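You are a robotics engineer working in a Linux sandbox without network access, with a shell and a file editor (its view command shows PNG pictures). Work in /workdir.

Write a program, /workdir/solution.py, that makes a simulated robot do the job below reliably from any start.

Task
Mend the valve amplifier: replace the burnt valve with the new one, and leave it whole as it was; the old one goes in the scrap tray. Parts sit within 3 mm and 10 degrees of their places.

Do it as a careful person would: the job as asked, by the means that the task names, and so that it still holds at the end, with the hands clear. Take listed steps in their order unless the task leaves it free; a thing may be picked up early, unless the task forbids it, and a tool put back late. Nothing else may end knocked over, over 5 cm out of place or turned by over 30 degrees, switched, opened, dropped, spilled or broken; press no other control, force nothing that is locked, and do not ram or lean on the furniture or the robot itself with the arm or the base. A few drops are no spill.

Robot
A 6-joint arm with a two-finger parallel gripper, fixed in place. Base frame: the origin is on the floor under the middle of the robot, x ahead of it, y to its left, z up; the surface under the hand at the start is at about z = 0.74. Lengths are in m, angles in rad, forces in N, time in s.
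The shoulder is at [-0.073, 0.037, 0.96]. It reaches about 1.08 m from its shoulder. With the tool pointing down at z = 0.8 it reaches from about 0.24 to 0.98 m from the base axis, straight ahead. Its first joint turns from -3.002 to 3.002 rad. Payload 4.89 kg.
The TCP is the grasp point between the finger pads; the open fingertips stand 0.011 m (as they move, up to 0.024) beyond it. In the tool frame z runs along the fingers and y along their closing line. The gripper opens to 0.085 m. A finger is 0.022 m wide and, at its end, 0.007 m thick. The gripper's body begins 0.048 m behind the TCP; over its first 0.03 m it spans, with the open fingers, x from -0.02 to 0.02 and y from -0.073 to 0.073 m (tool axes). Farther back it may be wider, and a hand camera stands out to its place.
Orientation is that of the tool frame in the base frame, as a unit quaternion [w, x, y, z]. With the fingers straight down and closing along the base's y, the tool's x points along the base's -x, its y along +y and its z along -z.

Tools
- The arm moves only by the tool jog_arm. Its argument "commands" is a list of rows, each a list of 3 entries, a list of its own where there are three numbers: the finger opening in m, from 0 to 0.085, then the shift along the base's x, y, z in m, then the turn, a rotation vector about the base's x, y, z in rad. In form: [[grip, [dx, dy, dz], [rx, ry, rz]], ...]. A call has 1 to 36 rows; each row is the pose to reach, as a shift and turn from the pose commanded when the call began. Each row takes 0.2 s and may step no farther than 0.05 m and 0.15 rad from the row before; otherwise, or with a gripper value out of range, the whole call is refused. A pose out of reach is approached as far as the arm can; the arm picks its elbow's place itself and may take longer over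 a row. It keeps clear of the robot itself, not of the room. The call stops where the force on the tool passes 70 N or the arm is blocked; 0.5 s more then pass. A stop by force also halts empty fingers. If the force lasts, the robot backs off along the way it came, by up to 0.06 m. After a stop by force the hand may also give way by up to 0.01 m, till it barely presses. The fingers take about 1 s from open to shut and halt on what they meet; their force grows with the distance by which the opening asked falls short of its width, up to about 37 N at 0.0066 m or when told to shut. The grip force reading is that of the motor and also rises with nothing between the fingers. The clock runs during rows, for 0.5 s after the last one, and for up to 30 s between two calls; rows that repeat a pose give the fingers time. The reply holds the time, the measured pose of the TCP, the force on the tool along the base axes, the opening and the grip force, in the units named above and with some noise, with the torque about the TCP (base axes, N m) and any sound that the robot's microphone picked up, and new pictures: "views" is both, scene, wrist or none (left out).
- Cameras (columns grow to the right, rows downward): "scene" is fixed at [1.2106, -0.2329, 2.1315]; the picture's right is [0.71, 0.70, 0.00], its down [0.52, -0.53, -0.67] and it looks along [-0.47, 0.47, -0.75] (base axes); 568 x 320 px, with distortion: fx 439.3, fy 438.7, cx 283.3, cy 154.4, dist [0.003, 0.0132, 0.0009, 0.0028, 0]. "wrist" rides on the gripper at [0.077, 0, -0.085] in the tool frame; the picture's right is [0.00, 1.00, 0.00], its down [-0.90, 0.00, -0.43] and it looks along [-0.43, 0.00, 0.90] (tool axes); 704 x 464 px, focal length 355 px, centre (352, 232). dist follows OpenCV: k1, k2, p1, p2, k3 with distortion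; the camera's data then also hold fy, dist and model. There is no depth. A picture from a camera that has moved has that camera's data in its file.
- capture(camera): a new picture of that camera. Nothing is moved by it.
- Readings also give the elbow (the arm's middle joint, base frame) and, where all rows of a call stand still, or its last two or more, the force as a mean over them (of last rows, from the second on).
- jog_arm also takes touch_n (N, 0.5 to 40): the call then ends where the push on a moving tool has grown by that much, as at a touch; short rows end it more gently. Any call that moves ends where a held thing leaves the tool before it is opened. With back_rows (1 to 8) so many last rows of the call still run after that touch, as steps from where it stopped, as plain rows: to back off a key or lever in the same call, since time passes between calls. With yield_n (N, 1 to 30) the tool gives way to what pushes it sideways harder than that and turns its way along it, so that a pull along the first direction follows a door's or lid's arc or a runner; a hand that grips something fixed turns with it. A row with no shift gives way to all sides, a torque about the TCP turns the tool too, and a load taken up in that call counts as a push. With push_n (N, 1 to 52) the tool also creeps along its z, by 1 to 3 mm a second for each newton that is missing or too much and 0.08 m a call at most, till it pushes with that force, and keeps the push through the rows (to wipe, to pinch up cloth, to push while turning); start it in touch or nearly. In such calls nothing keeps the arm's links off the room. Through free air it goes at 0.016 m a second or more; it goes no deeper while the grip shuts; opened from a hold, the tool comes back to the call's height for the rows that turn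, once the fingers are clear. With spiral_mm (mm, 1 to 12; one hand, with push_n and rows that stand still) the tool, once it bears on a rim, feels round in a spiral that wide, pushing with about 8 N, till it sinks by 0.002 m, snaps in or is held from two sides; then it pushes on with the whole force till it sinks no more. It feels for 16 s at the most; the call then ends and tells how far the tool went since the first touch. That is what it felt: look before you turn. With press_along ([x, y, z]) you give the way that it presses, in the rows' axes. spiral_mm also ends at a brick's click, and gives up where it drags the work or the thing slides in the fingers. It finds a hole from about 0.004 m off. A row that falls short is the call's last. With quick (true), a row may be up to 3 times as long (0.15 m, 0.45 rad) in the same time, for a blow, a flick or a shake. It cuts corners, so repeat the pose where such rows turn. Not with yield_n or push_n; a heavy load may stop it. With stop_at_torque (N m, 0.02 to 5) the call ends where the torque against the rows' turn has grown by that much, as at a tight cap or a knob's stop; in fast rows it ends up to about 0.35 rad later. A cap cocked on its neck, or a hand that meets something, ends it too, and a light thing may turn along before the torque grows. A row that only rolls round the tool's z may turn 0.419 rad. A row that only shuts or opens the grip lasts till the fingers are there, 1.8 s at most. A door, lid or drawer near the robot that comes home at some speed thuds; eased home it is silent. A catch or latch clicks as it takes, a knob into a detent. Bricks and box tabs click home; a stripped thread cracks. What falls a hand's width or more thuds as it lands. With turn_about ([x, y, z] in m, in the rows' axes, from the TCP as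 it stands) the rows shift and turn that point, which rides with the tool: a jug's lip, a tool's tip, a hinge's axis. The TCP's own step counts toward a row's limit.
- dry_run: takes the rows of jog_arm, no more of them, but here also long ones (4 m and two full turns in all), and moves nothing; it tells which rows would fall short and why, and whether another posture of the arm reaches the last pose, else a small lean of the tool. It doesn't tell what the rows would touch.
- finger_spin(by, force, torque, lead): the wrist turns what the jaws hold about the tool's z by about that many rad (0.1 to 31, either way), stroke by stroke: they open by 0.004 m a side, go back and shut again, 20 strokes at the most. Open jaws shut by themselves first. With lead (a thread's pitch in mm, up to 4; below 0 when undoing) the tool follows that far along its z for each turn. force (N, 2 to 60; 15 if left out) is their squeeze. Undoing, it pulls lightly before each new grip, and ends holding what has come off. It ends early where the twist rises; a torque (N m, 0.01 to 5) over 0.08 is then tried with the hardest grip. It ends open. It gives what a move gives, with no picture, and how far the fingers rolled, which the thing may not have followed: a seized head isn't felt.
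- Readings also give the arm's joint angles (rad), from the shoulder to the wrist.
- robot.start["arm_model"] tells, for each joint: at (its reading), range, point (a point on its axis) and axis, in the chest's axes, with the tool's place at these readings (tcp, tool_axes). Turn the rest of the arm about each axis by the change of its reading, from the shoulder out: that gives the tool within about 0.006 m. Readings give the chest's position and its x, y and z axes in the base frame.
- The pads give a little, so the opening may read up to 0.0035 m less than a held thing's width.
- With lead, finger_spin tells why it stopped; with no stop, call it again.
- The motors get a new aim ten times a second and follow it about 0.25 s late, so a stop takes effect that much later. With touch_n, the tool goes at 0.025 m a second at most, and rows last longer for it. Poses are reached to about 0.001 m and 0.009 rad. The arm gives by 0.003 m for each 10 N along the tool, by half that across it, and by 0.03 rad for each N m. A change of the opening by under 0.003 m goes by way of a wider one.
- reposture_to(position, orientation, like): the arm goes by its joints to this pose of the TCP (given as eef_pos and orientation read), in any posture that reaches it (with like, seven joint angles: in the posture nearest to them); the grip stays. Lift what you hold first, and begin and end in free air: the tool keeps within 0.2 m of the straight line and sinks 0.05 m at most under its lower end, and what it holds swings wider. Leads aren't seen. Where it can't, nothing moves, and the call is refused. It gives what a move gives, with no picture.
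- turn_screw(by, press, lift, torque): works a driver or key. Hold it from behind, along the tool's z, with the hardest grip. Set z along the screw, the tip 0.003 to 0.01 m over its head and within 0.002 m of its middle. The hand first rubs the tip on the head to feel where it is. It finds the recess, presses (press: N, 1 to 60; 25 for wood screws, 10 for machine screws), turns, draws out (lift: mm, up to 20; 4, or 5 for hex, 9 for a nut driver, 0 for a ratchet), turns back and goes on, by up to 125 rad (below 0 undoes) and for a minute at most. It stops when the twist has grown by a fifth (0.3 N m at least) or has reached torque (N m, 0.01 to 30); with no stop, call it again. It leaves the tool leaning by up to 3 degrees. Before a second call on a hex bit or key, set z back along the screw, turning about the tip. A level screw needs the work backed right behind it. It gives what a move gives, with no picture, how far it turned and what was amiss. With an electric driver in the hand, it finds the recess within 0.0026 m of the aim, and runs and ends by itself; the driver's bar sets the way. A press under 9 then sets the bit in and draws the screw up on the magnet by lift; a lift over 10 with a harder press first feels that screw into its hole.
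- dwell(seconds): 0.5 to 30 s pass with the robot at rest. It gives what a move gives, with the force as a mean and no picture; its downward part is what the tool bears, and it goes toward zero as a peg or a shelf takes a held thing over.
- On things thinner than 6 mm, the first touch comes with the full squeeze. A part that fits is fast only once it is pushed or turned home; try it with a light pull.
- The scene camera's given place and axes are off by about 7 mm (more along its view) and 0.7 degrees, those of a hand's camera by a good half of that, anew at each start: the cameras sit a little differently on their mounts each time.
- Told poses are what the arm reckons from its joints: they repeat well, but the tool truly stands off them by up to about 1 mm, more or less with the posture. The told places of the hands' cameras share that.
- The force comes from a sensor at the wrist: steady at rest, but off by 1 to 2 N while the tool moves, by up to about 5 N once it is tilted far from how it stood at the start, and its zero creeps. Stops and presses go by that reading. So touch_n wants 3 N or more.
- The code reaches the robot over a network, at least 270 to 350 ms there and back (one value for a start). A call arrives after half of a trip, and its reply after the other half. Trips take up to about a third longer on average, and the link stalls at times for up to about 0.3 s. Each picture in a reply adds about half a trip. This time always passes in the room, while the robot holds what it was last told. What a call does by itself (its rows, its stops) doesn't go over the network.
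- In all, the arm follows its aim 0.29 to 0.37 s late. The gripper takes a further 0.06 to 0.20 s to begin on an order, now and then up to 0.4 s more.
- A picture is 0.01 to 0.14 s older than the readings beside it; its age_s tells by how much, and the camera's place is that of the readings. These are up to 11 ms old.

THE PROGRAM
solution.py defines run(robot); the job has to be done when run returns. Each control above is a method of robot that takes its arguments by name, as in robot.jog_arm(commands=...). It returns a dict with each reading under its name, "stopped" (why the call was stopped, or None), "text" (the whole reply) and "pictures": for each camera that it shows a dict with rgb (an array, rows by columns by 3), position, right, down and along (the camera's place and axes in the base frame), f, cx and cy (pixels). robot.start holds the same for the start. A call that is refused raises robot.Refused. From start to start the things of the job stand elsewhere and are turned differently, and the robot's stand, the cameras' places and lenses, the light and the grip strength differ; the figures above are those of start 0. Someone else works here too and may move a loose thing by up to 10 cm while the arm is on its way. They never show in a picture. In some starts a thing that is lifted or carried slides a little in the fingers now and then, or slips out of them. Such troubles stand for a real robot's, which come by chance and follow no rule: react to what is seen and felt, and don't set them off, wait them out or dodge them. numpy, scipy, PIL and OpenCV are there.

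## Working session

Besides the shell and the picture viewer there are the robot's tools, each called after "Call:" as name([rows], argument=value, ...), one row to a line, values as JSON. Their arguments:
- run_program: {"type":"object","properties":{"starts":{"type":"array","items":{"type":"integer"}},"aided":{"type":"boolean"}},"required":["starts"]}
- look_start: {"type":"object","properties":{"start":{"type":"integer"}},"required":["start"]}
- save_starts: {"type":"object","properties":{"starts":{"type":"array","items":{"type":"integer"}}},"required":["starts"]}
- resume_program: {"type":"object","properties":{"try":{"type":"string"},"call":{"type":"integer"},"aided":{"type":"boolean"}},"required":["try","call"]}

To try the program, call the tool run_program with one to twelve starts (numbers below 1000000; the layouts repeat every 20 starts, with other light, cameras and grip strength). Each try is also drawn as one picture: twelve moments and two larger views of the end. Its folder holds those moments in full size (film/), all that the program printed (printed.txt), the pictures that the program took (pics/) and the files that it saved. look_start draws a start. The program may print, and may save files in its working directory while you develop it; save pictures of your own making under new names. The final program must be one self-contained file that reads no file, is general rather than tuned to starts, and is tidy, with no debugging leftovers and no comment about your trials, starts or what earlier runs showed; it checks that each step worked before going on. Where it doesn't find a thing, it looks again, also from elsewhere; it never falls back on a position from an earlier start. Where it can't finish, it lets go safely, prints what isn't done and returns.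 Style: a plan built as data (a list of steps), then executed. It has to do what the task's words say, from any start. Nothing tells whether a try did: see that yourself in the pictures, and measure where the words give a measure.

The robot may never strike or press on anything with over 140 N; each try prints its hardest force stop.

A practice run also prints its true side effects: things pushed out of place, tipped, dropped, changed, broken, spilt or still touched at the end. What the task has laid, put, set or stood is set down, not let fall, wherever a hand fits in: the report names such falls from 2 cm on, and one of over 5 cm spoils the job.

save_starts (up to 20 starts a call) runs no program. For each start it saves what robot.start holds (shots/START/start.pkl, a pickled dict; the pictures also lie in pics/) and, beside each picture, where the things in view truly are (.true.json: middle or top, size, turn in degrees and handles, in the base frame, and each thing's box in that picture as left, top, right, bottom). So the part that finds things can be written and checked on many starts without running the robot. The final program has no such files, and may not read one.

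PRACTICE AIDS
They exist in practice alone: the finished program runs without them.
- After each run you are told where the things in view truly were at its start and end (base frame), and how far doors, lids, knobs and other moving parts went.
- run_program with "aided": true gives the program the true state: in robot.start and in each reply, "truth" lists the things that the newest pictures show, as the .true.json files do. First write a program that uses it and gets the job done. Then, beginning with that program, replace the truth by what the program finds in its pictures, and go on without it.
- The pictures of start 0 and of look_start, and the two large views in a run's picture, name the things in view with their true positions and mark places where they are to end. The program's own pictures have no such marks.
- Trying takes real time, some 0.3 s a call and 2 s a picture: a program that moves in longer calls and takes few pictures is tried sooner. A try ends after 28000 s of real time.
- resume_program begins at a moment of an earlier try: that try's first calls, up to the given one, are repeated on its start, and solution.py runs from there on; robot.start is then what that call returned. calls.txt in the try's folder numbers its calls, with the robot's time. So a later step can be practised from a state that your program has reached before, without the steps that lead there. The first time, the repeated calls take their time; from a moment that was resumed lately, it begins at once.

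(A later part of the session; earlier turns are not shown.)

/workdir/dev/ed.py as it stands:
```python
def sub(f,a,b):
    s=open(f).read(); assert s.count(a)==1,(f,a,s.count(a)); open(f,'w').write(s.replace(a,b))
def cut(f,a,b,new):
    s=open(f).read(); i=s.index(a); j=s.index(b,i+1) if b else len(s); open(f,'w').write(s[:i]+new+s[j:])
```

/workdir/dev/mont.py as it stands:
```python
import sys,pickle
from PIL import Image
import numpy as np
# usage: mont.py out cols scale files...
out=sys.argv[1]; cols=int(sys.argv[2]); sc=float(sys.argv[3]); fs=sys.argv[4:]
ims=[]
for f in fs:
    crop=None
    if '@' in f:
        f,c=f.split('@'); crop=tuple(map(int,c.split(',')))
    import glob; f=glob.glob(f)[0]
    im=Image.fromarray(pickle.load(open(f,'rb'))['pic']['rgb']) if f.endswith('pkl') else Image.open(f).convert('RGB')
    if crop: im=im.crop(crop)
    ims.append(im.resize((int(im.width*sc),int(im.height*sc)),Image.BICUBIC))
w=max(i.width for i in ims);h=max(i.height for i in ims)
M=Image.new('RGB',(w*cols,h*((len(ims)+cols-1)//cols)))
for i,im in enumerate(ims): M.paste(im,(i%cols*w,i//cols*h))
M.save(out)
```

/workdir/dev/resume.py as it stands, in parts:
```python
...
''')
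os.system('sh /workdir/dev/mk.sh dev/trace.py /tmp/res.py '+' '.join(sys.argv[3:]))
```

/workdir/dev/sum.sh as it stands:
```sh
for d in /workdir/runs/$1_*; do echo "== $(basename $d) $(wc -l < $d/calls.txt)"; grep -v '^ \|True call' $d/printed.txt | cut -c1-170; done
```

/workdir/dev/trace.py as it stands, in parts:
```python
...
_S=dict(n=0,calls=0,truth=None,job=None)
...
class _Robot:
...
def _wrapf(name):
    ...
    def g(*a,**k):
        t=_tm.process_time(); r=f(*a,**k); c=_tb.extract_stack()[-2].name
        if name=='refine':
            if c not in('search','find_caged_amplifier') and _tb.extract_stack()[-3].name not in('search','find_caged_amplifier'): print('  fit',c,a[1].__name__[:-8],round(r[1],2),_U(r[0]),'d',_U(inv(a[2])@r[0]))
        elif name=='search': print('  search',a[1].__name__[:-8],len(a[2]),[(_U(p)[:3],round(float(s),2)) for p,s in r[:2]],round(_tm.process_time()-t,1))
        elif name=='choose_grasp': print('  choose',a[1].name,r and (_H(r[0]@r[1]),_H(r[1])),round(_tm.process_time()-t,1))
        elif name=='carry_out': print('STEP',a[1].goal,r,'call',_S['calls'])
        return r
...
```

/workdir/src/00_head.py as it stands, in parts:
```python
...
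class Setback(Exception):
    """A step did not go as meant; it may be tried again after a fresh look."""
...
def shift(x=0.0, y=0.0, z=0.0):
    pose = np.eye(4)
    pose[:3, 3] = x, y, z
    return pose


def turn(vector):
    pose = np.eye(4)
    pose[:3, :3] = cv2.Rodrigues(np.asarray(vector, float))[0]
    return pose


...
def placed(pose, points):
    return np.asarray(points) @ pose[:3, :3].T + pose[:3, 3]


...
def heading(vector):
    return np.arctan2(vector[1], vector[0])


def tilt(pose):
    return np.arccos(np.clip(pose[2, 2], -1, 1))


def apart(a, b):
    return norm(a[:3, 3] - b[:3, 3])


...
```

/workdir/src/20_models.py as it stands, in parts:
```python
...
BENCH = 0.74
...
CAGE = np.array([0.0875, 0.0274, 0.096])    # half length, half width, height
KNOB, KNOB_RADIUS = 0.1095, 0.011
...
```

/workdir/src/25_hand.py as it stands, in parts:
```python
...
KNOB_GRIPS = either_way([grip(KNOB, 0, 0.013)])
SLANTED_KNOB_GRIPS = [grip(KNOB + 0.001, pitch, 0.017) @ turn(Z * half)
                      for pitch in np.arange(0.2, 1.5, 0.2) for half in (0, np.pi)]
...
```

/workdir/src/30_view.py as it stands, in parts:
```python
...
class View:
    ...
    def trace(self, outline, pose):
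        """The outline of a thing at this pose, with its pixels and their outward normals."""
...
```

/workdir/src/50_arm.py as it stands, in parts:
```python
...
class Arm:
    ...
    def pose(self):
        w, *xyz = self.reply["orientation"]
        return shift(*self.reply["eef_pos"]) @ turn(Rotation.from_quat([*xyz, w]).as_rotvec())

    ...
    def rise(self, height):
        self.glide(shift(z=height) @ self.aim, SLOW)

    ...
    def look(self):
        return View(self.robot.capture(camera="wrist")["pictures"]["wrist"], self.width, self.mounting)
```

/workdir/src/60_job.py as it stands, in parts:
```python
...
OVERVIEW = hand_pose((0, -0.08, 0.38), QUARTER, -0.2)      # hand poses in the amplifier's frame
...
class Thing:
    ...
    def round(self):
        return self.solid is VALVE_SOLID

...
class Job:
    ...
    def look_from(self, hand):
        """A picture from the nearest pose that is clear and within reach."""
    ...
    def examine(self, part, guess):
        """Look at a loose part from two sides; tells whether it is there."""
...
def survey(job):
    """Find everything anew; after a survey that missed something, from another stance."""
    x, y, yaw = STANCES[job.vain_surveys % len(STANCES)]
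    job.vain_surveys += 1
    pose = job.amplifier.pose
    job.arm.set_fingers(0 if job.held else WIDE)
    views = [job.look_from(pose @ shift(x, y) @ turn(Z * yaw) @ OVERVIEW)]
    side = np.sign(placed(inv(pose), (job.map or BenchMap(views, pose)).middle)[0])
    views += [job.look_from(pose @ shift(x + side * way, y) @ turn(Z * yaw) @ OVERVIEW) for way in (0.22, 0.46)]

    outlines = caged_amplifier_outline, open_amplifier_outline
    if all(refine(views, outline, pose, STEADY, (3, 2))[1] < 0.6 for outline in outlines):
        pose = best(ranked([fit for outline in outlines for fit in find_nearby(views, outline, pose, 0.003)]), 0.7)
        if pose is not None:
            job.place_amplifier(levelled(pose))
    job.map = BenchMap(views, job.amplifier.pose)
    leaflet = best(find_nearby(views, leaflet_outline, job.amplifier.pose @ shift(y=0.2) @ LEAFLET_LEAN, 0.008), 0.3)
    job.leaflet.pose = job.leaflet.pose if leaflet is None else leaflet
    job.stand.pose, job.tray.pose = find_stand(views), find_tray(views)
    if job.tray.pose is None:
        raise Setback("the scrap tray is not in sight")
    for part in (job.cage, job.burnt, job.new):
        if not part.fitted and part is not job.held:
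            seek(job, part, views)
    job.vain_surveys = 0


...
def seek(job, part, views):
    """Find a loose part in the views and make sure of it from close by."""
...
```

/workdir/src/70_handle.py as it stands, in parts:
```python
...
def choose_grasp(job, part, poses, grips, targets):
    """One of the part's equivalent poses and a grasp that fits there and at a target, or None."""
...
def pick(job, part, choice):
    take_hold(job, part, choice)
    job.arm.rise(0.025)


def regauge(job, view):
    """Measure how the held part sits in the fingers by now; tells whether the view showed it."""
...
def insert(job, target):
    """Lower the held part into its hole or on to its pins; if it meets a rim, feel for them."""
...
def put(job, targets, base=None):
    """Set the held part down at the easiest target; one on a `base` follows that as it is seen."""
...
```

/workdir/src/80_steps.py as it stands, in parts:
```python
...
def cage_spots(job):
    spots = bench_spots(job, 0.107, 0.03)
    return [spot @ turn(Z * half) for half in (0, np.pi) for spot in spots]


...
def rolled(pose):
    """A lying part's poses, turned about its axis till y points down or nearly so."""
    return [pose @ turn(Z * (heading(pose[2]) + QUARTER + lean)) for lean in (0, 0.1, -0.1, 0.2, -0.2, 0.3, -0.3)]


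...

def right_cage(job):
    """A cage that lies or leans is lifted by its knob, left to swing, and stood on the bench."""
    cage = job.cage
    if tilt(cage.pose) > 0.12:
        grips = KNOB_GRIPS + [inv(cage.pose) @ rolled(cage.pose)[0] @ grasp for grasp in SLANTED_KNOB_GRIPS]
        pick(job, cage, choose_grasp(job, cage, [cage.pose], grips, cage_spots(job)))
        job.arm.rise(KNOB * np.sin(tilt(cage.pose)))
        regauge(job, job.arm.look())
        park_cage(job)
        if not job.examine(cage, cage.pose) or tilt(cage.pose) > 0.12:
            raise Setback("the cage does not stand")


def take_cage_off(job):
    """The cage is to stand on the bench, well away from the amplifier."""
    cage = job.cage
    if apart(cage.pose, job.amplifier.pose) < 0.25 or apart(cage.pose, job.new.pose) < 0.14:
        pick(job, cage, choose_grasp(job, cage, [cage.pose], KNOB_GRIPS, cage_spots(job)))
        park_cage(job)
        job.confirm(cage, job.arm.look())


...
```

View /tmp/a.png

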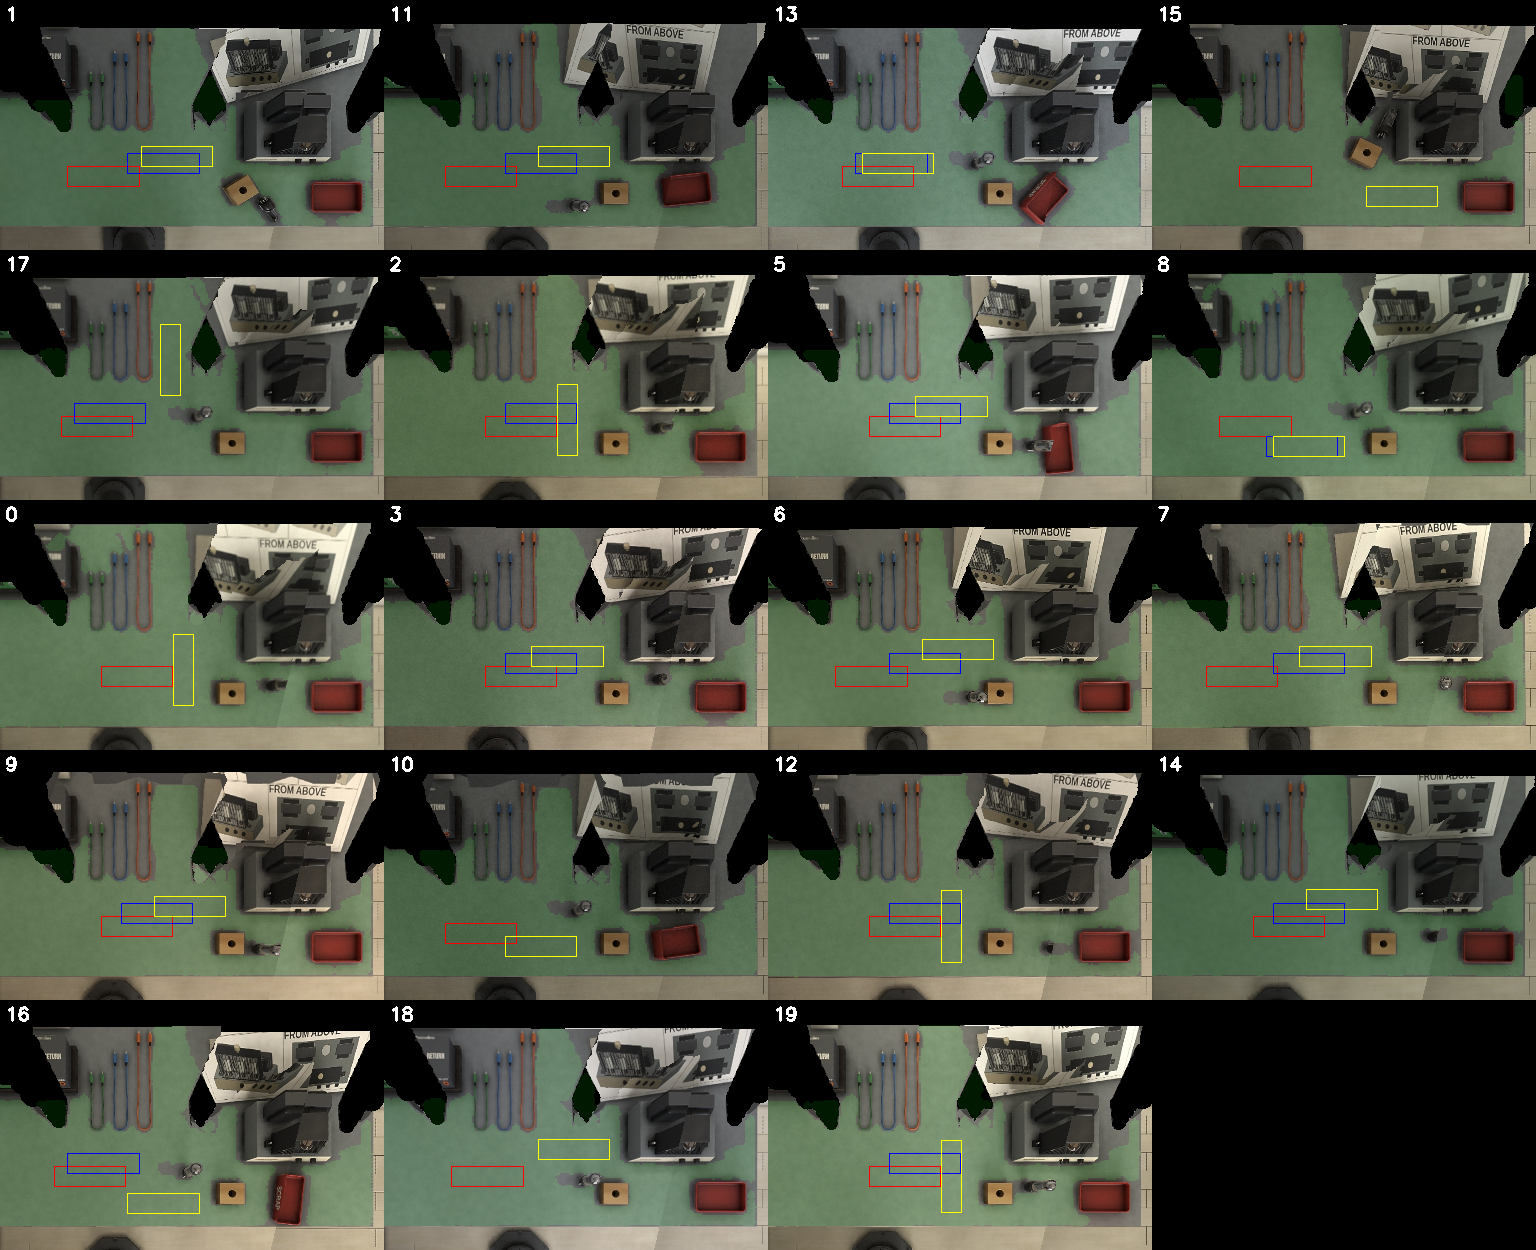

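```bash
cd /workdir && python3 - <<'E'
import sys; sys.path.insert(0,'dev')
from ed import *
sub('src/60_job.py','''    views += [job.look_from(pose @ shift(x + side * way, y) @ turn(Z * yaw) @ OVERVIEW) for way in (0.22, 0.46)]
''','''    loose = [part for part in (job.cage, job.burnt, job.new) if not part.fitted and part is not job.held]
    farthest = max([0.3] + [apart(part.pose, pose) for part in loose if part.pose is not None])
    views += [job.look_from(pose @ shift(x + side * way, y) @ turn(Z * yaw) @ OVERVIEW)
              for way in np.arange(0.23, farthest + 0.2, 0.23)]
''')
sub('src/60_job.py','''    for part in (job.cage, job.burnt, job.new):
        if not part.fitted and part is not job.held:
            seek(job, part, views)
''','''    for part in loose:
        seek(job, part, views)
''')
cut('src/80_steps.py','def right_cage','def take_cage_off','''def right_cage(job):
    """A cage that lies or leans is lifted by its knob, left to swing, and stood on the bench."""
    cage = job.cage
    if tilt(cage.pose) < 0.12:
        return
    spots = cage_spots(job)
    x, y, height = placed(cage.pose, Z * CAGE[2] / 2)
    if height < BENCH + cage.girth + 0.002:
        spots.insert(0, shift(x, y, BENCH) @ turn(Z * heading(cage.pose[:3, 0])))
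    grips = KNOB_GRIPS + [inv(cage.pose) @ rolled(cage.pose)[0] @ grasp for grasp in SLANTED_KNOB_GRIPS]
    pick(job, cage, choose_grasp(job, cage, [cage.pose], grips, spots))
    job.arm.rise(KNOB * np.sin(tilt(cage.pose)))
    regauge(job, job.arm.look())
    put(job, spots)
    if not job.examine(cage, cage.pose) or tilt(cage.pose) > 0.12:
        raise Setback("the cage does not stand")


''')
sub('dev/trace.py',"if c not in('search','find_caged_amplifier') and _tb.extract_stack()[-3].name not in('search','find_caged_amplifier'):","if c not in('search','find_caged_amplifier','find_anywhere') and _tb.extract_stack()[-3].name not in('search','find_caged_amplifier'):")
E
cat > dev/drop.py <<'E'


# ---- development only: lets a carried part go at a random moment, to test the recovery
_jog=_Robot.jog_arm
_D={}
def _jog2(s,**k):
    j=_S['job']
    if not _D:
        rng=np.random.default_rng(int(s.start['pictures']['wrist']['rgb'].sum())+SEED)
        _D.update(part=rng.choice(PARTS),at=rng.uniform(0.04,1.0),gone=0.0,done=False)
        _D['at']*={'cage':1.5,'burnt valve':0.33,'new valve':0.3}[_D['part']]
        print('DROP plan',_D['part'],round(_D['at'],2))
    if j and j.held and j.held.name==_D['part'] and not _D['done'] and len(k)==1:
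        rows=k['commands']; prev=np.zeros(3)
        for i,r in enumerate(rows):
            _D['gone']+=norm(np.array(r[1])-prev); prev=np.array(r[1])
            if _D['gone']>_D['at']:
                _D['done']=True; print('DROP now',_S['calls']+1)
                k['commands']=rows[:i+1]+[[j.arm.width+0.004,r[1],r[2]]]*4+[[0,r[1],r[2]]]*6
                out=dict(_jog(s,**k)); out['stopped']=out['stopped'] or 'dropped'; return out
    return _jog(s,**k)
_Robot.jog_arm=_jog2
E
echo "SEED=1; PARTS=['burnt valve','new valve']" > /tmp/p.py; sh dev/mk.sh dev/trace.py /tmp/p.py dev/drop.py
```

```text
1593 solution.py
```

Call:
run_program(starts=[120,122,123,125,126,128,131,133], aided=true)

```text
start 120: the program ran to its end; ended at 641 s after 201 calls; force stops 0; side effects: va burnt was dropped, not set down; picture: runs/020_start120/film.png
truly, at the start (base frame, m): valve middle [0.472, 0.57, 0.832], turned 0.0 degrees; valve middle [0.53, 0.57, 0.832], turned 0.0 degrees; valve middle [0.479, 0.462, 0.786], turned 72.0 degrees; valve cage middle [0.53, 0.57, 0.854], turned 0.0 degrees; burnt valve middle [0.588, 0.57, 0.832], turned 0.0 degrees; scrap top [0.68, 0.43, 0.744], turned 0.0 degrees; scrap tray middle [0.68, 0.43, 0.756], turned 0.0 degrees; valve stand middle [0.36, 0.44, 0.752], turned 0.0 degrees; amplifier chassis middle [0.53, 0.604, 0.799], turned 0.0 degrees
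truly, at the end (base frame, m): valve middle [0.472, 0.57, 0.832], turned 0.0 degrees; valve middle [0.53, 0.57, 0.832], turned 0.0 degrees; valve middle [0.588, 0.57, 0.832], turned 0.0 degrees; valve cage middle [0.53, 0.57, 0.854], turned 0.0 degrees; burnt valve middle [0.701, 0.411, 0.76], turned 102.0 degrees; scrap top [0.682, 0.43, 0.744], turned 0.0 degrees; scrap tray middle [0.682, 0.43, 0.756], turned 0.0 degrees; amplifier chassis middle [0.53, 0.604, 0.799], turned 0.0 degrees; valve stand middle [0.36, 0.44, 0.752], turned 0.0 degrees

start 122: the program ran to its end; ended at 519 s after 214 calls; force stops 0; side effects: none; picture: runs/020_start122/film.png
truly, at the start (base frame, m): valve middle [0.422, 0.62, 0.832], turned 0.0 degrees; valve middle [0.48, 0.62, 0.832], turned 0.0 degrees; valve middle [0.434, 0.534, 0.786], turned 28.0 degrees; valve cage middle [0.48, 0.62, 0.854], turned 0.0 degrees; burnt valve middle [0.538, 0.62, 0.832], turned 0.0 degrees; scrap top [0.63, 0.48, 0.744], turned 0.0 degrees; blue power lead middle [-0.01, 0.772, 0.742]
truly, at the end (base frame, m): valve middle [0.422, 0.62, 0.832], turned 0.0 degrees; valve middle [0.48, 0.62, 0.832], turned 0.0 degrees; valve middle [0.538, 0.62, 0.832], turned 0.0 degrees; valve cage middle [0.48, 0.62, 0.854], turned 0.0 degrees; burnt valve middle [0.616, 0.472, 0.759], turned -87.0 degrees; scrap top [0.63, 0.48, 0.744], turned 0.0 degrees; scrap tray middle [0.63, 0.48, 0.756], turned 0.0 degrees; amplifier chassis middle [0.48, 0.653, 0.799], turned 0.0 degrees; valve stand middle [0.31, 0.489, 0.752], turned 0.0 degrees

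start 123: the program ran to its end; ended at 315 s after 133 calls; force stops 0; side effects: none; picture: runs/020_start123/film.png
truly, at the start (base frame, m): valve middle [0.522, 0.57, 0.832], turned 0.0 degrees; valve middle [0.58, 0.57, 0.832], turned 0.0 degrees; valve middle [0.535, 0.48, 0.786], turned 177.0 degrees; valve cage middle [0.58, 0.57, 0.854], turned 0.0 degrees; burnt valve middle [0.638, 0.57, 0.832], turned 0.0 degrees; scrap top [0.73, 0.43, 0.744], turned 0.0 degrees; valve stand middle [0.41, 0.44, 0.752], turned 0.0 degrees; scrap tray middle [0.73, 0.43, 0.756], turned 0.0 degrees
truly, at the end (base frame, m): valve middle [0.522, 0.57, 0.832], turned 0.0 degrees; valve middle [0.58, 0.57, 0.832], turned 0.0 degrees; valve middle [0.638, 0.57, 0.832], turned 1.0 degrees; valve cage middle [0.58, 0.57, 0.854], turned 0.0 degrees; burnt valve middle [0.741, 0.44, 0.759], turned 93.0 degrees; scrap top [0.73, 0.43, 0.744], turned 0.0 degrees; scrap tray middle [0.73, 0.43, 0.756], turned 0.0 degrees; amplifier chassis middle [0.58, 0.603, 0.799], turned 0.0 degrees; valve stand middle [0.41, 0.44, 0.752], turned 0.0 degrees

start 125: the program ran to its end; ended at 666 s after 256 calls; force stops 0; side effects: none; picture: runs/020_start125/film.png
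truly, at the start (base frame, m): valve middle [0.572, 0.57, 0.832], turned 0.0 degrees; valve middle [0.63, 0.57, 0.832], turned 0.0 degrees; valve middle [0.556, 0.433, 0.786], turned -32.0 degrees; valve cage middle [0.63, 0.57, 0.854], turned 0.0 degrees; burnt valve middle [0.688, 0.57, 0.832], turned 0.0 degrees; scrap top [0.645, 0.426, 0.744], turned 95.0 degrees; valve stand middle [0.46, 0.44, 0.752], turned 0.0 degrees
truly, at the end (base frame, m): valve middle [0.572, 0.57, 0.832], turned 0.0 degrees; valve middle [0.63, 0.57, 0.832], turned 0.0 degrees; valve middle [0.688, 0.57, 0.832], turned 0.0 degrees; valve cage middle [0.63, 0.57, 0.854], turned 0.0 degrees; burnt valve middle [0.646, 0.439, 0.76], turned -173.0 degrees; scrap top [0.646, 0.426, 0.744], turned 95.0 degrees; scrap tray middle [0.646, 0.426, 0.756], turned 95.0 degrees; amplifier chassis middle [0.63, 0.603, 0.799], turned 0.0 degrees; valve stand middle [0.46, 0.439, 0.752], turned 0.0 degrees

start 126: the program ran to its end; ended at 518 s after 199 calls; force stops 0; side effects: none; picture: runs/020_start126/film.png
truly, at the start (base frame, m): valve middle [0.422, 0.52, 0.832], turned 0.0 degrees; valve middle [0.48, 0.52, 0.832], turned 0.0 degrees; valve middle [0.228, 0.379, 0.786], turned -123.0 degrees; valve cage middle [0.48, 0.52, 0.854], turned 0.0 degrees; burnt valve middle [0.538, 0.52, 0.832], turned 0.0 degrees; scrap top [0.63, 0.38, 0.744], turned 0.0 degrees; valve stand middle [0.31, 0.39, 0.752], turned 0.0 degrees; amplifier chassis middle [0.48, 0.553, 0.799], turned 0.0 degrees; scrap tray middle [0.63, 0.38, 0.756], turned 0.0 degrees
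truly, at the end (base frame, m): valve middle [0.422, 0.52, 0.832], turned 0.0 degrees; valve middle [0.48, 0.52, 0.832], turned 0.0 degrees; valve middle [0.538, 0.52, 0.832], turned 0.0 degrees; valve cage middle [0.48, 0.52, 0.854], turned 0.0 degrees; burnt valve middle [0.617, 0.376, 0.76], turned 166.0 degrees; scrap top [0.629, 0.38, 0.744], turned 0.0 degrees; scrap tray middle [0.629, 0.38, 0.756], turned 0.0 degrees; amplifier chassis middle [0.48, 0.553, 0.799], turned 0.0 degrees; valve stand middle [0.31, 0.39, 0.752], turned 0.0 degrees

start 128: the program ran to its end; ended at 831 s after 212 calls; force stops 0; side effects: va scrap tipped; va scrap was pushed out of place; va burnt is still touched; va scrap is still touched; picture: runs/020_start128/film.png
truly, at the start (base frame, m): valve middle [0.472, 0.57, 0.832], turned 0.0 degrees; valve middle [0.53, 0.57, 0.832], turned 0.0 degrees; valve middle [0.279, 0.527, 0.786], turned -175.0 degrees; valve cage middle [0.53, 0.57, 0.854], turned 0.0 degrees; burnt valve middle [0.588, 0.57, 0.832], turned 0.0 degrees; scrap top [0.68, 0.43, 0.744], turned 0.0 degrees
truly, at the end (base frame, m): valve middle [0.472, 0.57, 0.832], turned 0.0 degrees; valve middle [0.53, 0.57, 0.832], turned 0.0 degrees; valve middle [0.279, 0.527, 0.786], turned -175.0 degrees; valve cage middle [-0.01, 0.489, 0.798], turned 0.0 degrees; burnt valve middle [0.023, 0.465, 0.923], turned 171.0 degrees; scrap top [0.038, 0.523, 0.923], turned 150.0 degrees; scrap tray middle [0.045, 0.519, 0.932], turned 150.0 degrees; blue power lead middle [0.04, 0.722, 0.742]; orange power lead middle [0.11, 0.752, 0.742]; green power plug middle [-0.014, 0.78, 0.745], turned 0.0 degrees; valve stand middle [0.36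, 0.44, 0.752], turned 0.0 degrees; blue power plug middle [0.023, 0.84, 0.745], turned 0.0 degrees; blue power plug middle [0.057, 0.84, 0.745], turned 0.0 degrees

start 131: the program ran to its end; ended at 341 s after 143 calls; force stops 0; side effects: none; picture: runs/020_start131/film.png
truly, at the start (base frame, m): valve middle [0.372, 0.57, 0.832], turned 0.0 degrees; valve middle [0.43, 0.57, 0.832], turned 0.0 degrees; valve middle [0.143, 0.405, 0.786], turned -156.0 degrees; valve cage middle [0.43, 0.57, 0.854], turned 0.0 degrees; burnt valve middle [0.488, 0.57, 0.832], turned 0.0 degrees; scrap top [0.48, 0.452, 0.744], turned -174.0 degrees; scrap tray middle [0.48, 0.452, 0.756], turned -174.0 degrees; amplifier chassis middle [0.43, 0.603, 0.799], turned 0.0 degrees; valve stand middle [0.26, 0.44, 0.752], turned 0.0 degrees
truly, at the end (base frame, m): valve middle [0.372, 0.57, 0.832], turned 0.0 degrees; valve middle [0.43, 0.57, 0.832], turned 0.0 degrees; valve middle [0.488, 0.57, 0.832], turned 0.0 degrees; valve cage middle [0.43, 0.57, 0.854], turned 0.0 degrees; burnt valve middle [0.494, 0.446, 0.759], turned -96.0 degrees; scrap top [0.48, 0.452, 0.744], turned -174.0 degrees; scrap tray middle [0.48, 0.452, 0.756], turned -174.0 degrees; amplifier chassis middle [0.43, 0.603, 0.799], turned 0.0 degrees; valve stand middle [0.26, 0.44, 0.752], turned 0.0 degrees

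start 133: the program ran to its end; ended at 385 s after 162 calls; force stops 0; side effects: none; picture: runs/020_start133/film.png
truly, at the start (base frame, m): valve middle [0.472, 0.52, 0.832], turned 0.0 degrees; valve middle [0.53, 0.52, 0.832], turned 0.0 degrees; valve middle [0.293, 0.477, 0.786], turned 75.0 degrees; valve cage middle [0.53, 0.52, 0.854], turned 0.0 degrees; burnt valve middle [0.588, 0.52, 0.832], turned 0.0 degrees; scrap top [0.503, 0.377, 0.744], turned -132.0 degrees; valve stand middle [0.36, 0.39, 0.752], turned 0.0 degrees; scrap tray middle [0.503, 0.377, 0.756], turned -132.0 degrees
truly, at the end (base frame, m): valve middle [0.472, 0.52, 0.832], turned 0.0 degrees; valve middle [0.53, 0.52, 0.832], turned 0.0 degrees; valve middle [0.588, 0.52, 0.832], turned 0.0 degrees; valve cage middle [0.53, 0.52, 0.854], turned 0.0 degrees; burnt valve middle [0.519, 0.38, 0.759], turned -55.0 degrees; scrap top [0.503, 0.377, 0.744], turned -132.0 degrees; scrap tray middle [0.503, 0.377, 0.756], turned -132.0 degrees; amplifier chassis middle [0.53, 0.553, 0.799], turned 0.0 degrees; valve stand middle [0.36, 0.39, 0.752], turned 0.0 degrees
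```

```bash
cd /workdir && sh dev/sum.sh 020
```

```text
== 020_start120 201
DROP plan burnt valve 0.18
DROP now 57
Setback (lay the burnt valve in the scrap tray): the part slipped out of the fingers.
Setback (lay the burnt valve in the scrap tray): the burnt valve is not in sight.
Setback (lay the burnt valve in the scrap tray): the burnt valve is not in sight.
Setback (lay the burnt valve in the scrap tray): the burnt valve is not in sight.
Setback (lay the burnt valve in the scrap tray): the burnt valve is not in sight.
Setback (lay the burnt valve in the scrap tray): the burnt valve is not in sight.
Setback (lay the burnt valve in the scrap tray): the burnt valve is not in sight.
The new valve sits 0.2 mm and 0.1 degrees off.
The cage sits 0.4 mm and 0.1 degrees off.
Done.
== 020_start122 214
DROP plan new valve 0.19
DROP now 88
Setback (press the new valve home, stripe to the arrow): the part slipped out of the fingers.
The new valve sits 0.3 mm and 0.5 degrees off.
The cage sits 0.3 mm and 0.3 degrees off.
Done.
== 020_start123 133
DROP plan burnt valve 0.22
The new valve sits 0.1 mm and 0.1 degrees off.
The cage sits 0.5 mm and 0.0 degrees off.
Done.
== 020_start125 256
DROP plan new valve 0.15
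Setback (take the cage off): the part slipped out of the fingers.
DROP now 112
Setback (press the new valve home, stripe to the arrow): the part slipped out of the fingers.
Setback (press the new valve home, stripe to the arrow): the part slipped out of the fingers.
The new valve sits 0.1 mm and 0.3 degrees off.
The cage sits 0.4 mm and 0.6 degrees off.
Done.
== 020_start126 199
DROP plan burnt valve 0.19
Setback (take the cage off): the part slipped out of the fingers.
Setback (take the cage off): the part slipped out of the fingers.
DROP now 108
Setback (lay the burnt valve in the scrap tray): the part slipped out of the fingers.
The new valve sits 0.1 mm and 0.2 degrees off.
The cage sits 0.2 mm and 0.1 degrees off.
Done.
== 020_start128 212
DROP plan burnt valve 0.11
DROP now 58
Setback (lay the burnt valve in the scrap tray): the part slipped out of the fingers.
Setback (lay the burnt valve in the scrap tray): the burnt valve is not in sight.
Setback (lay the burnt valve in the scrap tray): the fingers did not get the burnt valve.
Setback (lay the burnt valve in the scrap tray): the scrap tray is no longer where it was.
Setback (lay the burnt valve in the scrap tray): no bare bench is in sight.
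Setback (lay the burnt valve in the scrap tray): the new valve is not in sight.
Setback (lay the burnt valve in the scrap tray): the cage is not in sight.
Setback (lay the burnt valve in the scrap tray): no bare bench is in sight.
Setback (lay the burnt valve in the scrap tray): the new valve is not in sight.
Setback (lay the burnt valve in the scrap tray): the cage is not in sight.
STEP lay the burnt valve in the scrap tray False call 212
Setback (let go safely): the bench has no free place.
Setback (let go safely): the bench has no free place.
Setback (let go safely): the bench has no free place.
STEP let go safely False call 212
Not done: lay the burnt valve in the scrap tray; press the new valve home, stripe to the arrow; put the cage back; take the hand away.
== 020_start131 143
DROP plan burnt valve 0.24
The new valve sits 0.2 mm and 0.2 degrees off.
The cage sits 0.2 mm and 0.2 degrees off.
Done.
== 020_start133 162
DROP plan new valve 0.09
DROP now 90
Setback (press the new valve home, stripe to the arrow): the part slipped out of the fingers.
The new valve sits 0.2 mm and 0.2 degrees off.
The cage sits 0.1 mm and 0.4 degrees off.
Done.
```

```bash
cd /workdir && awk '/> scrap_burnt/{f=1} f' runs/020_start128/printed.txt | awk '/no bare bench/{exit} 1' | grep -v '^   jog.*w 0.08\|amplifier\|leaflet\|search stand\|^  search burnt_valve [0-9]\{1,3\} ' | cut -c1-170 | head -110
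```

```text
 > scrap_burnt_valve 47
  choose burnt valve ([599.2, 558.4, 856.9, 135.1, 57.3, 0.0], [-0.0, -15.1, 71.7, 90.0, 57.3, 0.0]) 0.1
   jog 48 t 125.4 22  [598.8, 557.8, 907.1, 135.1, 57.2, -0.2] w 0.0416 0.0 F [1.2, 3.1, -0.4]  
   pic 49 
  fit confirm burnt_valve 0.64 [587.2, 569.5, 785.2, 0.0, -0.0, 44.8] d [-0.6, 1.2, 0.0, 0.0, -0.0, -0.3]
  fit confirm burnt_valve 0.64 [587.2, 569.5, 785.2, 0.0, -0.0, 44.8] d [-0.6, 1.2, 0.0, 0.0, -0.0, -0.3]
   jog 50 t 127.4 1  [597.7, 558.3, 907.0, 135.1, 57.2, -0.2] w 0.0416 0.1 F [1.3, 3.1, -0.6]  
   jog 51 t 131.0 13 4 [597.6, 558.7, 856.7, 135.1, 57.2, -0.2] w 0.0416 0.0 F [1.3, 3.0, -0.8]  
   pic 52 
  fit confirm burnt_valve 0.71 [588.3, 568.5, 785.3, 0.0, -0.0, 44.8] d [0.0, -1.5, 0.1, 0.0, -0.0, -0.0]
  fit confirm burnt_valve 0.71 [588.3, 568.5, 785.3, 0.0, -0.0, 44.8] d [0.0, -1.5, 0.1, 0.0, -0.0, -0.0]
   jog 53 t 133.0 1  [598.4, 558.3, 856.9, 135.1, 57.2, -0.2] w 0.0416 0.1 F [1.2, 2.9, -0.5]  
   jog 54 t 134.7 1  [599.5, 558.8, 857.1, 135.2, 57.2, -0.4] w 0.0289 32.6 F [3.2, 5.17, -0.71]  
   jog 55 t 137.2 7  [599.1, 557.5, 881.7, 135.1, 57.2, -0.2] w 0.0289 33.0 F [1.5, 2.7, -1.0] pop 
   jog 56 t 138.6 1  [599.1, 557.6, 882.7, 135.1, 57.2, -0.2] w 0.0289 32.3 F [1.2, 2.8, -1.3]  
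   jog 57 t 144.5 24  [643.9, 502.5, 883.1, 74.3, 15.9, -0.1] w 0.0289 32.9 F [-0.5, 1.6, -0.8]  
DROP now 58
   jog 58 t 148.6 12  [649.9, 495.2, 882.7, 66.5, 10.8, -0.1] w 0.0 26.2 F [-0.06, 1.34, -0.27]  
Setback (lay the burnt valve in the scrap tray): the part slipped out of the fingers.
 > back_off 58
   jog 59 t 150.6 1  [649.9, 495.2, 882.7, 66.5, 10.8, -0.1] w 0.0421 0.1 F [-0.04, 1.39, -0.27]  
   jog 60 t 153.9 11  [650.1, 495.1, 923.1, 66.5, 10.9, -0.1] w 0.0421 0.0 F [-0.1, 1.1, -0.5]  
 > park_cage 60
 > survey 60
   pic 63 burnt valve [0.663, 0.494, 0.756] 104.0 92
   pic 65 
   pic 67 
   pic 69 
  search tray 96 [([678.4, 431.5, 740.0], 0.73), ([678.4, 431.5, 740.0], 0.73)] 2.0
  fit seek cage 0.74 [-9.8, 488.9, 739.0, -0.1, -0.0, 0.0] d [0.2, -0.2, -0.1, -0.0, 0.0, -0.1]
  fit seek burnt_valve 0.04 [630.2, 456.4, 820.9, -46.0, 7.8, -21.7] d [-1.3, -0.0, -2.3, 0.0, -1.9, -0.0]
Setback (lay the burnt valve in the scrap tray): the burnt valve is not in sight.
 > back_off 69
 > park_cage 69
 > survey 69
   pic 72 
   pic 74 
   pic 76 
   pic 78 
  search tray 120 [([680.8, 431.5, 740.0], 0.71), ([680.8, 431.5, 740.0], 0.71)] 2.2
  fit seek cage 0.82 [-9.1, 489.3, 739.1, 0.0, -0.0, 0.1] d [0.9, 0.2, -0.1, 0.0, 0.0, -0.0]
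  fit seek burnt_valve 0.17 [631.6, 459.7, 824.4, -45.0, 13.2, -24.0] d [-1.3, 0.0, 2.7, 0.0, 3.9, -0.0]
   pic 81 
   pic 83 
  fit <genexpr> burnt_valve 0.6 [618.4, 483.6, 757.8, -75.6, 62.2, -60.7] d [-0.6, 0.1, -0.4, -0.0, 1.4, -0.0]
  fit <genexpr> burnt_valve 0.69 [618.7, 483.7, 756.7, -75.9, 62.1, -60.6] d [-0.7, 1.2, -0.0, -0.2, 1.3, -0.1]
  fit seek valve 0.59 [280.6, 526.5, 740.0, 0.0, 0.0, -0.7] d [0.5, -0.1, -0.0, 0.0, -0.0, -0.2]
 > scrap_burnt_valve 83
  choose burnt valve ([642.1, 484.7, 773.8, 10.9, -1.7, 11.5], [-0.0, -17.0, 23.0, 90.0, 90.0, 0.0]) 0.1
   jog 84 t 245.4 1  [664.5, 459.8, 923.9, 90.8, 14.3, 0.2] w 0.0424 0.1 F [-0.35, 1.24, -0.3]  
   jog 85 t 251.3 24  [642.7, 484.0, 824.7, 11.3, -1.8, 11.5] w 0.0424 0.1 F [0.4, 1.1, 0.0]  
   jog 86 t 252.6 1  [642.5, 484.0, 823.7, 10.9, -1.7, 11.5] w 0.0424 0.0 F [0.0, 0.8, -0.4]  
   pic 87 
  fit confirm burnt_valve 0.64 [617.6, 483.0, 757.7, -67.9, 67.9, -51.6] d [0.5, 0.0, -0.9, -0.0, -0.6, 0.0]
  fit confirm burnt_valve 0.65 [617.6, 483.0, 757.7, -67.9, 67.9, -51.6] d [0.5, 0.0, -0.9, -0.0, -0.6, -0.0]
   jog 88 t 254.4 1  [641.2, 483.5, 823.6, 11.4, -1.7, 11.5] w 0.0424 0.0 F [0.3, 1.0, -0.4]  
   jog 89 t 258.1 13 4 [641.2, 483.5, 774.0, 11.4, -1.7, 11.5] w 0.0424 0.0 F [-0.4, 0.8, -0.1]  
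   pic 90 
  fit confirm burnt_valve 0.54 [616.1, 483.5, 757.9, -67.7, 68.4, -51.9] d [-0.8, 0.0, -1.4, -0.1, 0.5, -0.0]
  fit confirm burnt_valve 0.54 [616.1, 483.5, 757.9, -67.7, 68.4, -51.9] d [-0.8, 0.0, -1.4, -0.1, 0.5, -0.0]
   jog 91 t 260.1 1  [640.5, 484.0, 774.2, 10.9, -1.7, 11.5] w 0.0424 0.6 F [0.1, 0.4, -0.8]  
   jog 92 t 266.2 1  [639.9, 484.0, 775.1, 10.9, -1.7, 11.2] w 0.0348 32.0 F [0.93, 0.38, 2.06]  
Setback (lay the burnt valve in the scrap tray): the fingers did not get the burnt valve.
 > back_off 92
   jog 93 t 267.8 1  [639.8, 483.9, 774.3, 10.9, -2.0, 11.4] w 0.0416 0.1 F [0.22, 0.69, 0.3]  
   jog 94 t 271.1 11  [639.8, 483.9, 814.1, 10.9, -2.1, 11.5] w 0.0416 0.0 F [0.0, 0.7, -0.7]  
 > park_cage 94
 > survey 94
   pic 97 burnt valve [0.662, 0.497, 0.755] 110.0 92 | scrap [0.686, 0.44, 0.744] 11.0 None
   pic 99 
   pic 101 
   pic 103 
  search tray 120 [([683.8, 440.6, 740.0], 0.74), ([683.8, 440.6, 740.0], 0.74)] 2.4
  fit seek cage 0.74 [-9.9, 488.9, 739.0, -0.1, -0.0, 0.1] d [0.1, -0.2, -0.1, -0.0, 0.0, 0.0]
  fit seek burnt_valve 0.41 [616.9, 486.7, 758.4, -67.2, 69.7, -53.1] d [-3.1, 0.0, 1.3, 0.0, 1.7, -0.0]
   pic 106 
   pic 108 
  fit <genexpr> burnt_valve 0.59 [617.2, 485.9, 758.2, -68.0, 67.9, -51.5] d [-2.2, 0.1, 1.5, -0.0, -0.6, -0.0]
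  fit <genexpr> burnt_valve 0.61 [617.6, 486.3, 757.2, -68.3, 68.3, -51.6] d [-2.2, 1.1, 2.0, -0.4, -0.3, -0.1]
  fit seek valve 0.58 [280.2, 527.1, 740.1, 0.0, 0.0, -0.7] d [0.2, 0.4, 0.0, 0.0, 0.0, -0.2]
 > scrap_burnt_valve 108
  choose burnt valve ([686.8, 500.1, 771.7, 11.5, -24.6, -0.0], [-0.0, -15.7, 70.6, 90.0, 67.1, -0.0]) 0.2
   jog 109 t 339.1 1  [661.7, 459.4, 923.6, 91.0, 14.3, 0.0] w 0.0424 0.1 F [-0.37, 1.41, -0.66]  
   jog 110 t 344.9 24  [685.5, 497.3, 826.9, 15.5, -22.7, 0.1] w 0.0424 0.2 F [1.4, 0.1, -0.2]  
   jog 111 t 346.8 4  [687.5, 499.4, 822.0, 11.5, -24.7, 0.4] w 0.0424 0.1 F [1.8, 0.4, -0.2]  
   pic 112 
  fit confirm burnt_valve 0.69 [617.0, 485.1, 758.2, -76.2, 61.1, -59.2] d [0.7, 0.0, -0.4, -0.0, -1.1, 0.0]
  fit confirm burnt_valve 0.69 [617.0, 485.1, 758.2, -76.2, 61.1, -59.2] d [0.7, 0.0, -0.4, -0.0, -1.0, 0.0]
   jog 113 t 348.6 1  [686.4, 499.9, 821.9, 12.5, -24.7, 0.4] w 0.0424 0.1 F [1.9, 0.4, -0.3]  
   jog 114 t 352.3 13 4 [686.3, 499.9, 771.8, 12.5, -24.7, 0.4] w 0.0424 0.0 F [1.2, 0.3, 0.1]  
   pic 115 
  fit confirm burnt_valve 0.54 [616.5, 486.0, 758.1, -75.8, 61.8, -59.9] d [-0.9, 0.1, -0.3, -0.0, 0.9, -0.0]
  fit confirm burnt_valve 0.54 [616.5, 486.0, 758.1, -75.8, 61.8, -59.9] d [-0.9, 0.1, -0.3, -0.0, 0.9, 0.0]
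   jog 116 t 354.2 1  [686.3, 499.8, 771.7, 11.6, -24.9, -0.0] w 0.0424 0.2 F [1.5, 0.1, -0.3]  
   jog 117 t 360.2 1  [686.5, 499.8, 772.2, 11.6, -24.8, 0.2] w 0.032 32.5 F [1.65, 0.01, 0.64]  
   jog 118 t 362.7 7  [686.5, 499.7, 796.5, 11.6, -24.8, 0.2] w 0.032 33.1 F [1.5, 0.3, -2.1]  
   jog 119 t 364.2 2  [686.5, 500.0, 816.1, 11.6, -24.8, 0.2] w 0.032 32.7 F [1.5, -0.1, -2.1]  
   jog 120 t 370.1 24  [676.7, 460.4, 828.6, 124.7, -24.8, 0.3] w 0.032 33.0 F [0.8, -0.9, -1.5]  
   jog 121 t 374.6 17  [671.1, 438.3, 834.7, -169.8, -25.0, 0.3] w 0.032 32.9 F [-0.3, 0.7, -1.6]  
   pic 122 burnt valve [0.695, 0.441, 0.817] -73.0 92 | scrap [0.672, 0.495, 0.806] -169.0 None
  fit regauge burnt_valve 0.64 [741.0, 447.0, 820.0, -66.0, -78.4, 74.4] d [-2.1, 0.7, 0.6, -0.6, 1.0, -0.3]
  fit confirm tray 0.02 [685.5, 440.9, 740.0, 0.0, -0.0, 10.7] d [1.8, 0.0, 0.0, -0.0, 0.0, 0.3]
  fit confirm tray 0.02 [685.5, 440.9, 740.0, 0.0, -0.0, 10.7] d [1.8, 0.0, 0.0, -0.0, 0.0, 0.3]
Setback (lay the burnt valve in the scrap tray): the scrap tray is no longer where it was.
 > back_off 122
 > park_cage 122
 > survey 122
   jog 123 t 381.5 24  [533.0, 487.7, 834.6, 91.5, -11.5, -0.0] w 0.032 32.9 F [0.9, -0.4, -1.2]  
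   jog 124 t 383.1 2  [531.0, 488.3, 834.3, 90.1, -11.5, 0.2] w 0.032 32.7 F [1.0, -0.5, -1.4]  
   jog 125 t 388.8 23  [531.4, 487.6, 1119.3, 90.1, -11.5, 0.2] w 0.032 32.4 F [0.9, -0.2, -1.6]  
```

```bash
cd /workdir && awk '/> scrap_burnt/{f=1} f' runs/020_start120/printed.txt | awk '/STEP lay/{exit} 1' | grep -v '^   jog.*w 0.08\|amplifier\|leaflet\|search stand\|^  search burnt_valve [0-9]\{1,3\} \|park_cage\|back_off\|seek cage\|pic [0-9]* $' | cut -c1-170 | head -70
```

```text
 > scrap_burnt_valve 46
  choose burnt valve ([599.4, 558.8, 858.2, 135.1, 57.3, 0.0], [-0.0, -15.1, 71.7, 90.0, 57.3, 0.0]) 0.1
   jog 47 t 127.3 22  [599.1, 559.2, 907.9, 134.8, 57.3, 0.3] w 0.0425 0.0 F [1.8, -1.3, 0.3]  
  fit confirm burnt_valve 0.68 [588.1, 569.6, 786.5, 0.0, -0.0, 45.1] d [-0.4, 0.5, -0.0, 0.0, -0.0, -0.1]
  fit confirm burnt_valve 0.68 [588.1, 569.6, 786.5, 0.0, -0.0, 45.0] d [-0.4, 0.5, -0.0, 0.0, -0.0, -0.1]
   jog 49 t 129.1 1  [599.0, 559.1, 907.9, 134.8, 57.2, 0.3] w 0.0425 0.0 F [1.9, -1.3, -0.3]  
   jog 50 t 132.7 13 4 [599.0, 559.1, 858.1, 134.8, 57.3, 0.3] w 0.0425 0.1 F [1.7, -0.7, 0.4]  
  fit confirm burnt_valve 0.72 [588.1, 569.5, 786.5, 0.1, -0.0, 44.7] d [-0.1, -0.1, 0.0, 0.0, -0.0, -0.3]
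  fit confirm burnt_valve 0.72 [588.1, 569.5, 786.5, 0.1, -0.0, 44.7] d [-0.1, -0.1, 0.0, 0.0, -0.0, -0.3]
   jog 52 t 134.6 1  [599.1, 559.1, 858.0, 134.8, 57.2, 0.3] w 0.0425 0.1 F [1.9, -0.8, 0.4]  
   jog 53 t 136.3 1  [599.2, 558.9, 858.0, 134.6, 57.3, 0.1] w 0.0288 42.3 F [3.54, 0.29, 0.14]  
   jog 54 t 138.8 7  [598.6, 558.5, 883.0, 134.6, 57.2, 0.2] w 0.0288 41.9 F [2.0, -1.0, -0.8] pop 
   jog 55 t 140.1 1  [598.7, 558.7, 893.1, 134.6, 57.2, 0.2] w 0.0288 41.8 F [2.2, -0.8, -0.7]  
   jog 56 t 145.9 24  [645.8, 501.7, 893.5, 72.3, 14.9, -0.2] w 0.0293 41.8 F [-0.3, 0.1, 0.0]  
DROP now 57
   jog 57 t 153.7 30  [686.0, 443.1, 893.6, 12.0, -26.0, -0.2] w 0.0 31.8 F [0.15, -0.5, -0.87] thud 
Setback (lay the burnt valve in the scrap tray): the part slipped out of the fingers.
   jog 58 t 155.8 1  [686.0, 443.1, 893.6, 12.0, -26.0, -0.2] w 0.0415 0.1 F [0.03, -0.52, -0.76]  
   jog 59 t 158.4 8  [686.1, 443.0, 923.6, 12.0, -26.0, -0.2] w 0.0415 0.2 F [0.6, -1.3, -1.2]  
 > survey 59
   pic 62 burnt valve [0.701, 0.411, 0.76] 102.0 92 | scrap [0.682, 0.43, 0.744] 0.0 None
  search tray 72 [([680.8, 432.0, 740.0], 0.68), ([680.8, 432.0, 740.0], 0.68)] 0.9
  fit seek burnt_valve 0.16 [617.8, 430.4, 870.1, -70.1, 54.5, -61.8] d [-1.5, -0.0, -0.0, -0.0, -1.6, 0.0]
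  fit <genexpr> burnt_valve 0.12 [614.2, 435.8, 869.8, -69.0, 56.3, -63.5] d [-7.6, -0.0, -2.5, 0.0, 0.7, -0.0]
  fit <genexpr> burnt_valve 0.24 [617.8, 440.9, 862.5, -65.7, 61.2, -68.9] d [-11.8, 7.7, 1.2, 0.4, 7.8, -0.5]
Setback (lay the burnt valve in the scrap tray): the burnt valve is not in sight.
 > survey 71
  search tray 72 [([682.4, 431.6, 740.0], 0.68), ([682.4, 431.6, 740.0], 0.68)] 1.0
  fit seek burnt_valve 0.24 [621.1, 429.1, 870.4, -68.9, 56.6, -63.7] d [0.4, 0.0, 2.8, -0.0, 1.1, -0.0]
  fit <genexpr> burnt_valve 0.14 [613.7, 436.2, 869.8, -68.6, 57.1, -64.1] d [-8.0, -0.0, -2.9, 0.0, 1.7, -0.0]
  fit <genexpr> burnt_valve 0.2 [617.3, 440.0, 864.9, -67.3, 61.8, -67.4] d [-11.0, 5.3, 0.9, -1.2, 6.9, -0.1]
Setback (lay the burnt valve in the scrap tray): the burnt valve is not in sight.
 > survey 82
  search tray 120 [([680.8, 432.0, 740.0], 0.9), ([680.8, 432.0, 740.0], 0.9)] 1.8
  fit seek burnt_valve 0.19 [621.6, 427.4, 870.4, -69.2, 56.0, -63.1] d [2.3, -0.0, 3.0, 0.0, 0.3, -0.0]
Setback (lay the burnt valve in the scrap tray): the burnt valve is not in sight.
 > survey 88
  search tray 72 [([681.5, 431.9, 740.0], 0.58), ([681.5, 431.9, 740.0], 0.56)] 0.9
  fit seek burnt_valve 0.18 [616.5, 427.0, 869.9, -70.4, 54.0, -61.3] d [1.6, -0.0, -2.1, 0.0, -2.3, -0.0]
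  fit <genexpr> burnt_valve 0.14 [614.3, 436.4, 869.8, -68.5, 57.3, -64.3] d [-8.1, -0.0, -2.3, -0.0, 1.9, -0.0]
  fit <genexpr> burnt_valve 0.23 [617.2, 439.9, 863.7, -65.4, 59.9, -68.1] d [-10.9, 6.5, 0.6, 1.2, 6.6, -0.1]
Setback (lay the burnt valve in the scrap tray): the burnt valve is not in sight.
 > survey 100
  search tray 96 [([682.7, 431.8, 740.0], 0.72), ([682.7, 431.8, 740.0], 0.72)] 1.4
  fit seek burnt_valve 0.14 [619.6, 426.0, 870.2, -70.3, 54.1, -61.4] d [3.1, 0.0, 0.7, 0.0, -2.2, -0.0]
  fit <genexpr> burnt_valve 0.13 [614.3, 436.1, 869.8, -69.0, 56.4, -63.6] d [-7.8, 0.0, -2.3, -0.0, 0.9, 0.0]
  fit <genexpr> burnt_valve 0.24 [618.7, 441.6, 863.1, -66.2, 62.9, -68.4] d [-12.2, 7.3, 2.3, -1.0, 8.4, 0.0]
Setback (lay the burnt valve in the scrap tray): the burnt valve is not in sight.
 > survey 111
  search tray 120 [([680.5, 432.0, 740.0], 0.9), ([680.5, 432.0, 740.0], 0.9)] 1.6
  fit seek burnt_valve 0.15 [621.0, 428.9, 870.4, -69.8, 54.9, -62.2] d [0.7, -0.0, 2.8, 0.0, -1.1, -0.0]
Setback (lay the burnt valve in the scrap tray): the burnt valve is not in sight.
 > survey 117
  search tray 72 [([681.2, 432.1, 740.0], 0.69), ([681.2, 432.0, 740.0], 0.65)] 1.0
  fit seek burnt_valve 0.2 [615.7, 432.5, 869.9, -68.0, 58.1, -65.1] d [-4.0, 0.0, -1.7, 0.0, 3.0, 0.0]
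  fit <genexpr> burnt_valve 0.24 [639.1, 403.9, 758.0, -69.8, 71.7, -69.5] d [2.9, -0.0, -1.4, 0.0, -1.2, -0.0]
  fit <genexpr> burnt_valve 0.27 [641.6, 403.3, 753.0, -66.9, 68.0, -71.3] d [3.4, 4.9, 1.3, 4.4, -1.7, -0.1]
  fit <genexpr> burnt_valve 0.48 [658.1, 403.9, 758.0, -74.8, 63.4, -61.6] d [-1.3, -0.1, -1.1, 0.0, 0.3, 0.0]
  fit <genexpr> burnt_valve 0.63 [657.1, 403.6, 760.8, -73.9, 63.5, -62.7] d [-1.1, -2.9, -2.2, 0.8, 1.2, -0.1]
  fit seek valve 0.55 [480.3, 462.5, 740.1, 0.1, -0.0, -0.1] d [0.9, 0.7, 0.1, 0.0, 0.0, 0.0]
 > scrap_burnt_valve 133
 > check_scrap 133
  fit seek burnt_valve 0.64 [657.3, 403.6, 760.8, -73.8, 63.7, -62.9] d [0.0, -0.0, 0.2, 0.0, 0.2, -0.0]
```

```bash
cd /workdir && python3 dev/mont.py /tmp/a.png 3 0.75 runs/020_start128/v063.pkl runs/020_start128/v081.pkl runs/020_start128/v090.pkl runs/020_start128/v115.pkl runs/020_start128/v122.pkl runs/020_start120/v062.pkl; cat runs/020_start128/calls.txt | sed -n '90,93p;116,118p' | cut -c1-250
```

```text
90 258.6 s capture
91 260.1 s jog_arm
92 266.2 s jog_arm
93 267.8 s jog_arm
116 354.2 s jog_arm
117 360.2 s jog_arm
118 362.7 s jog_arm
```

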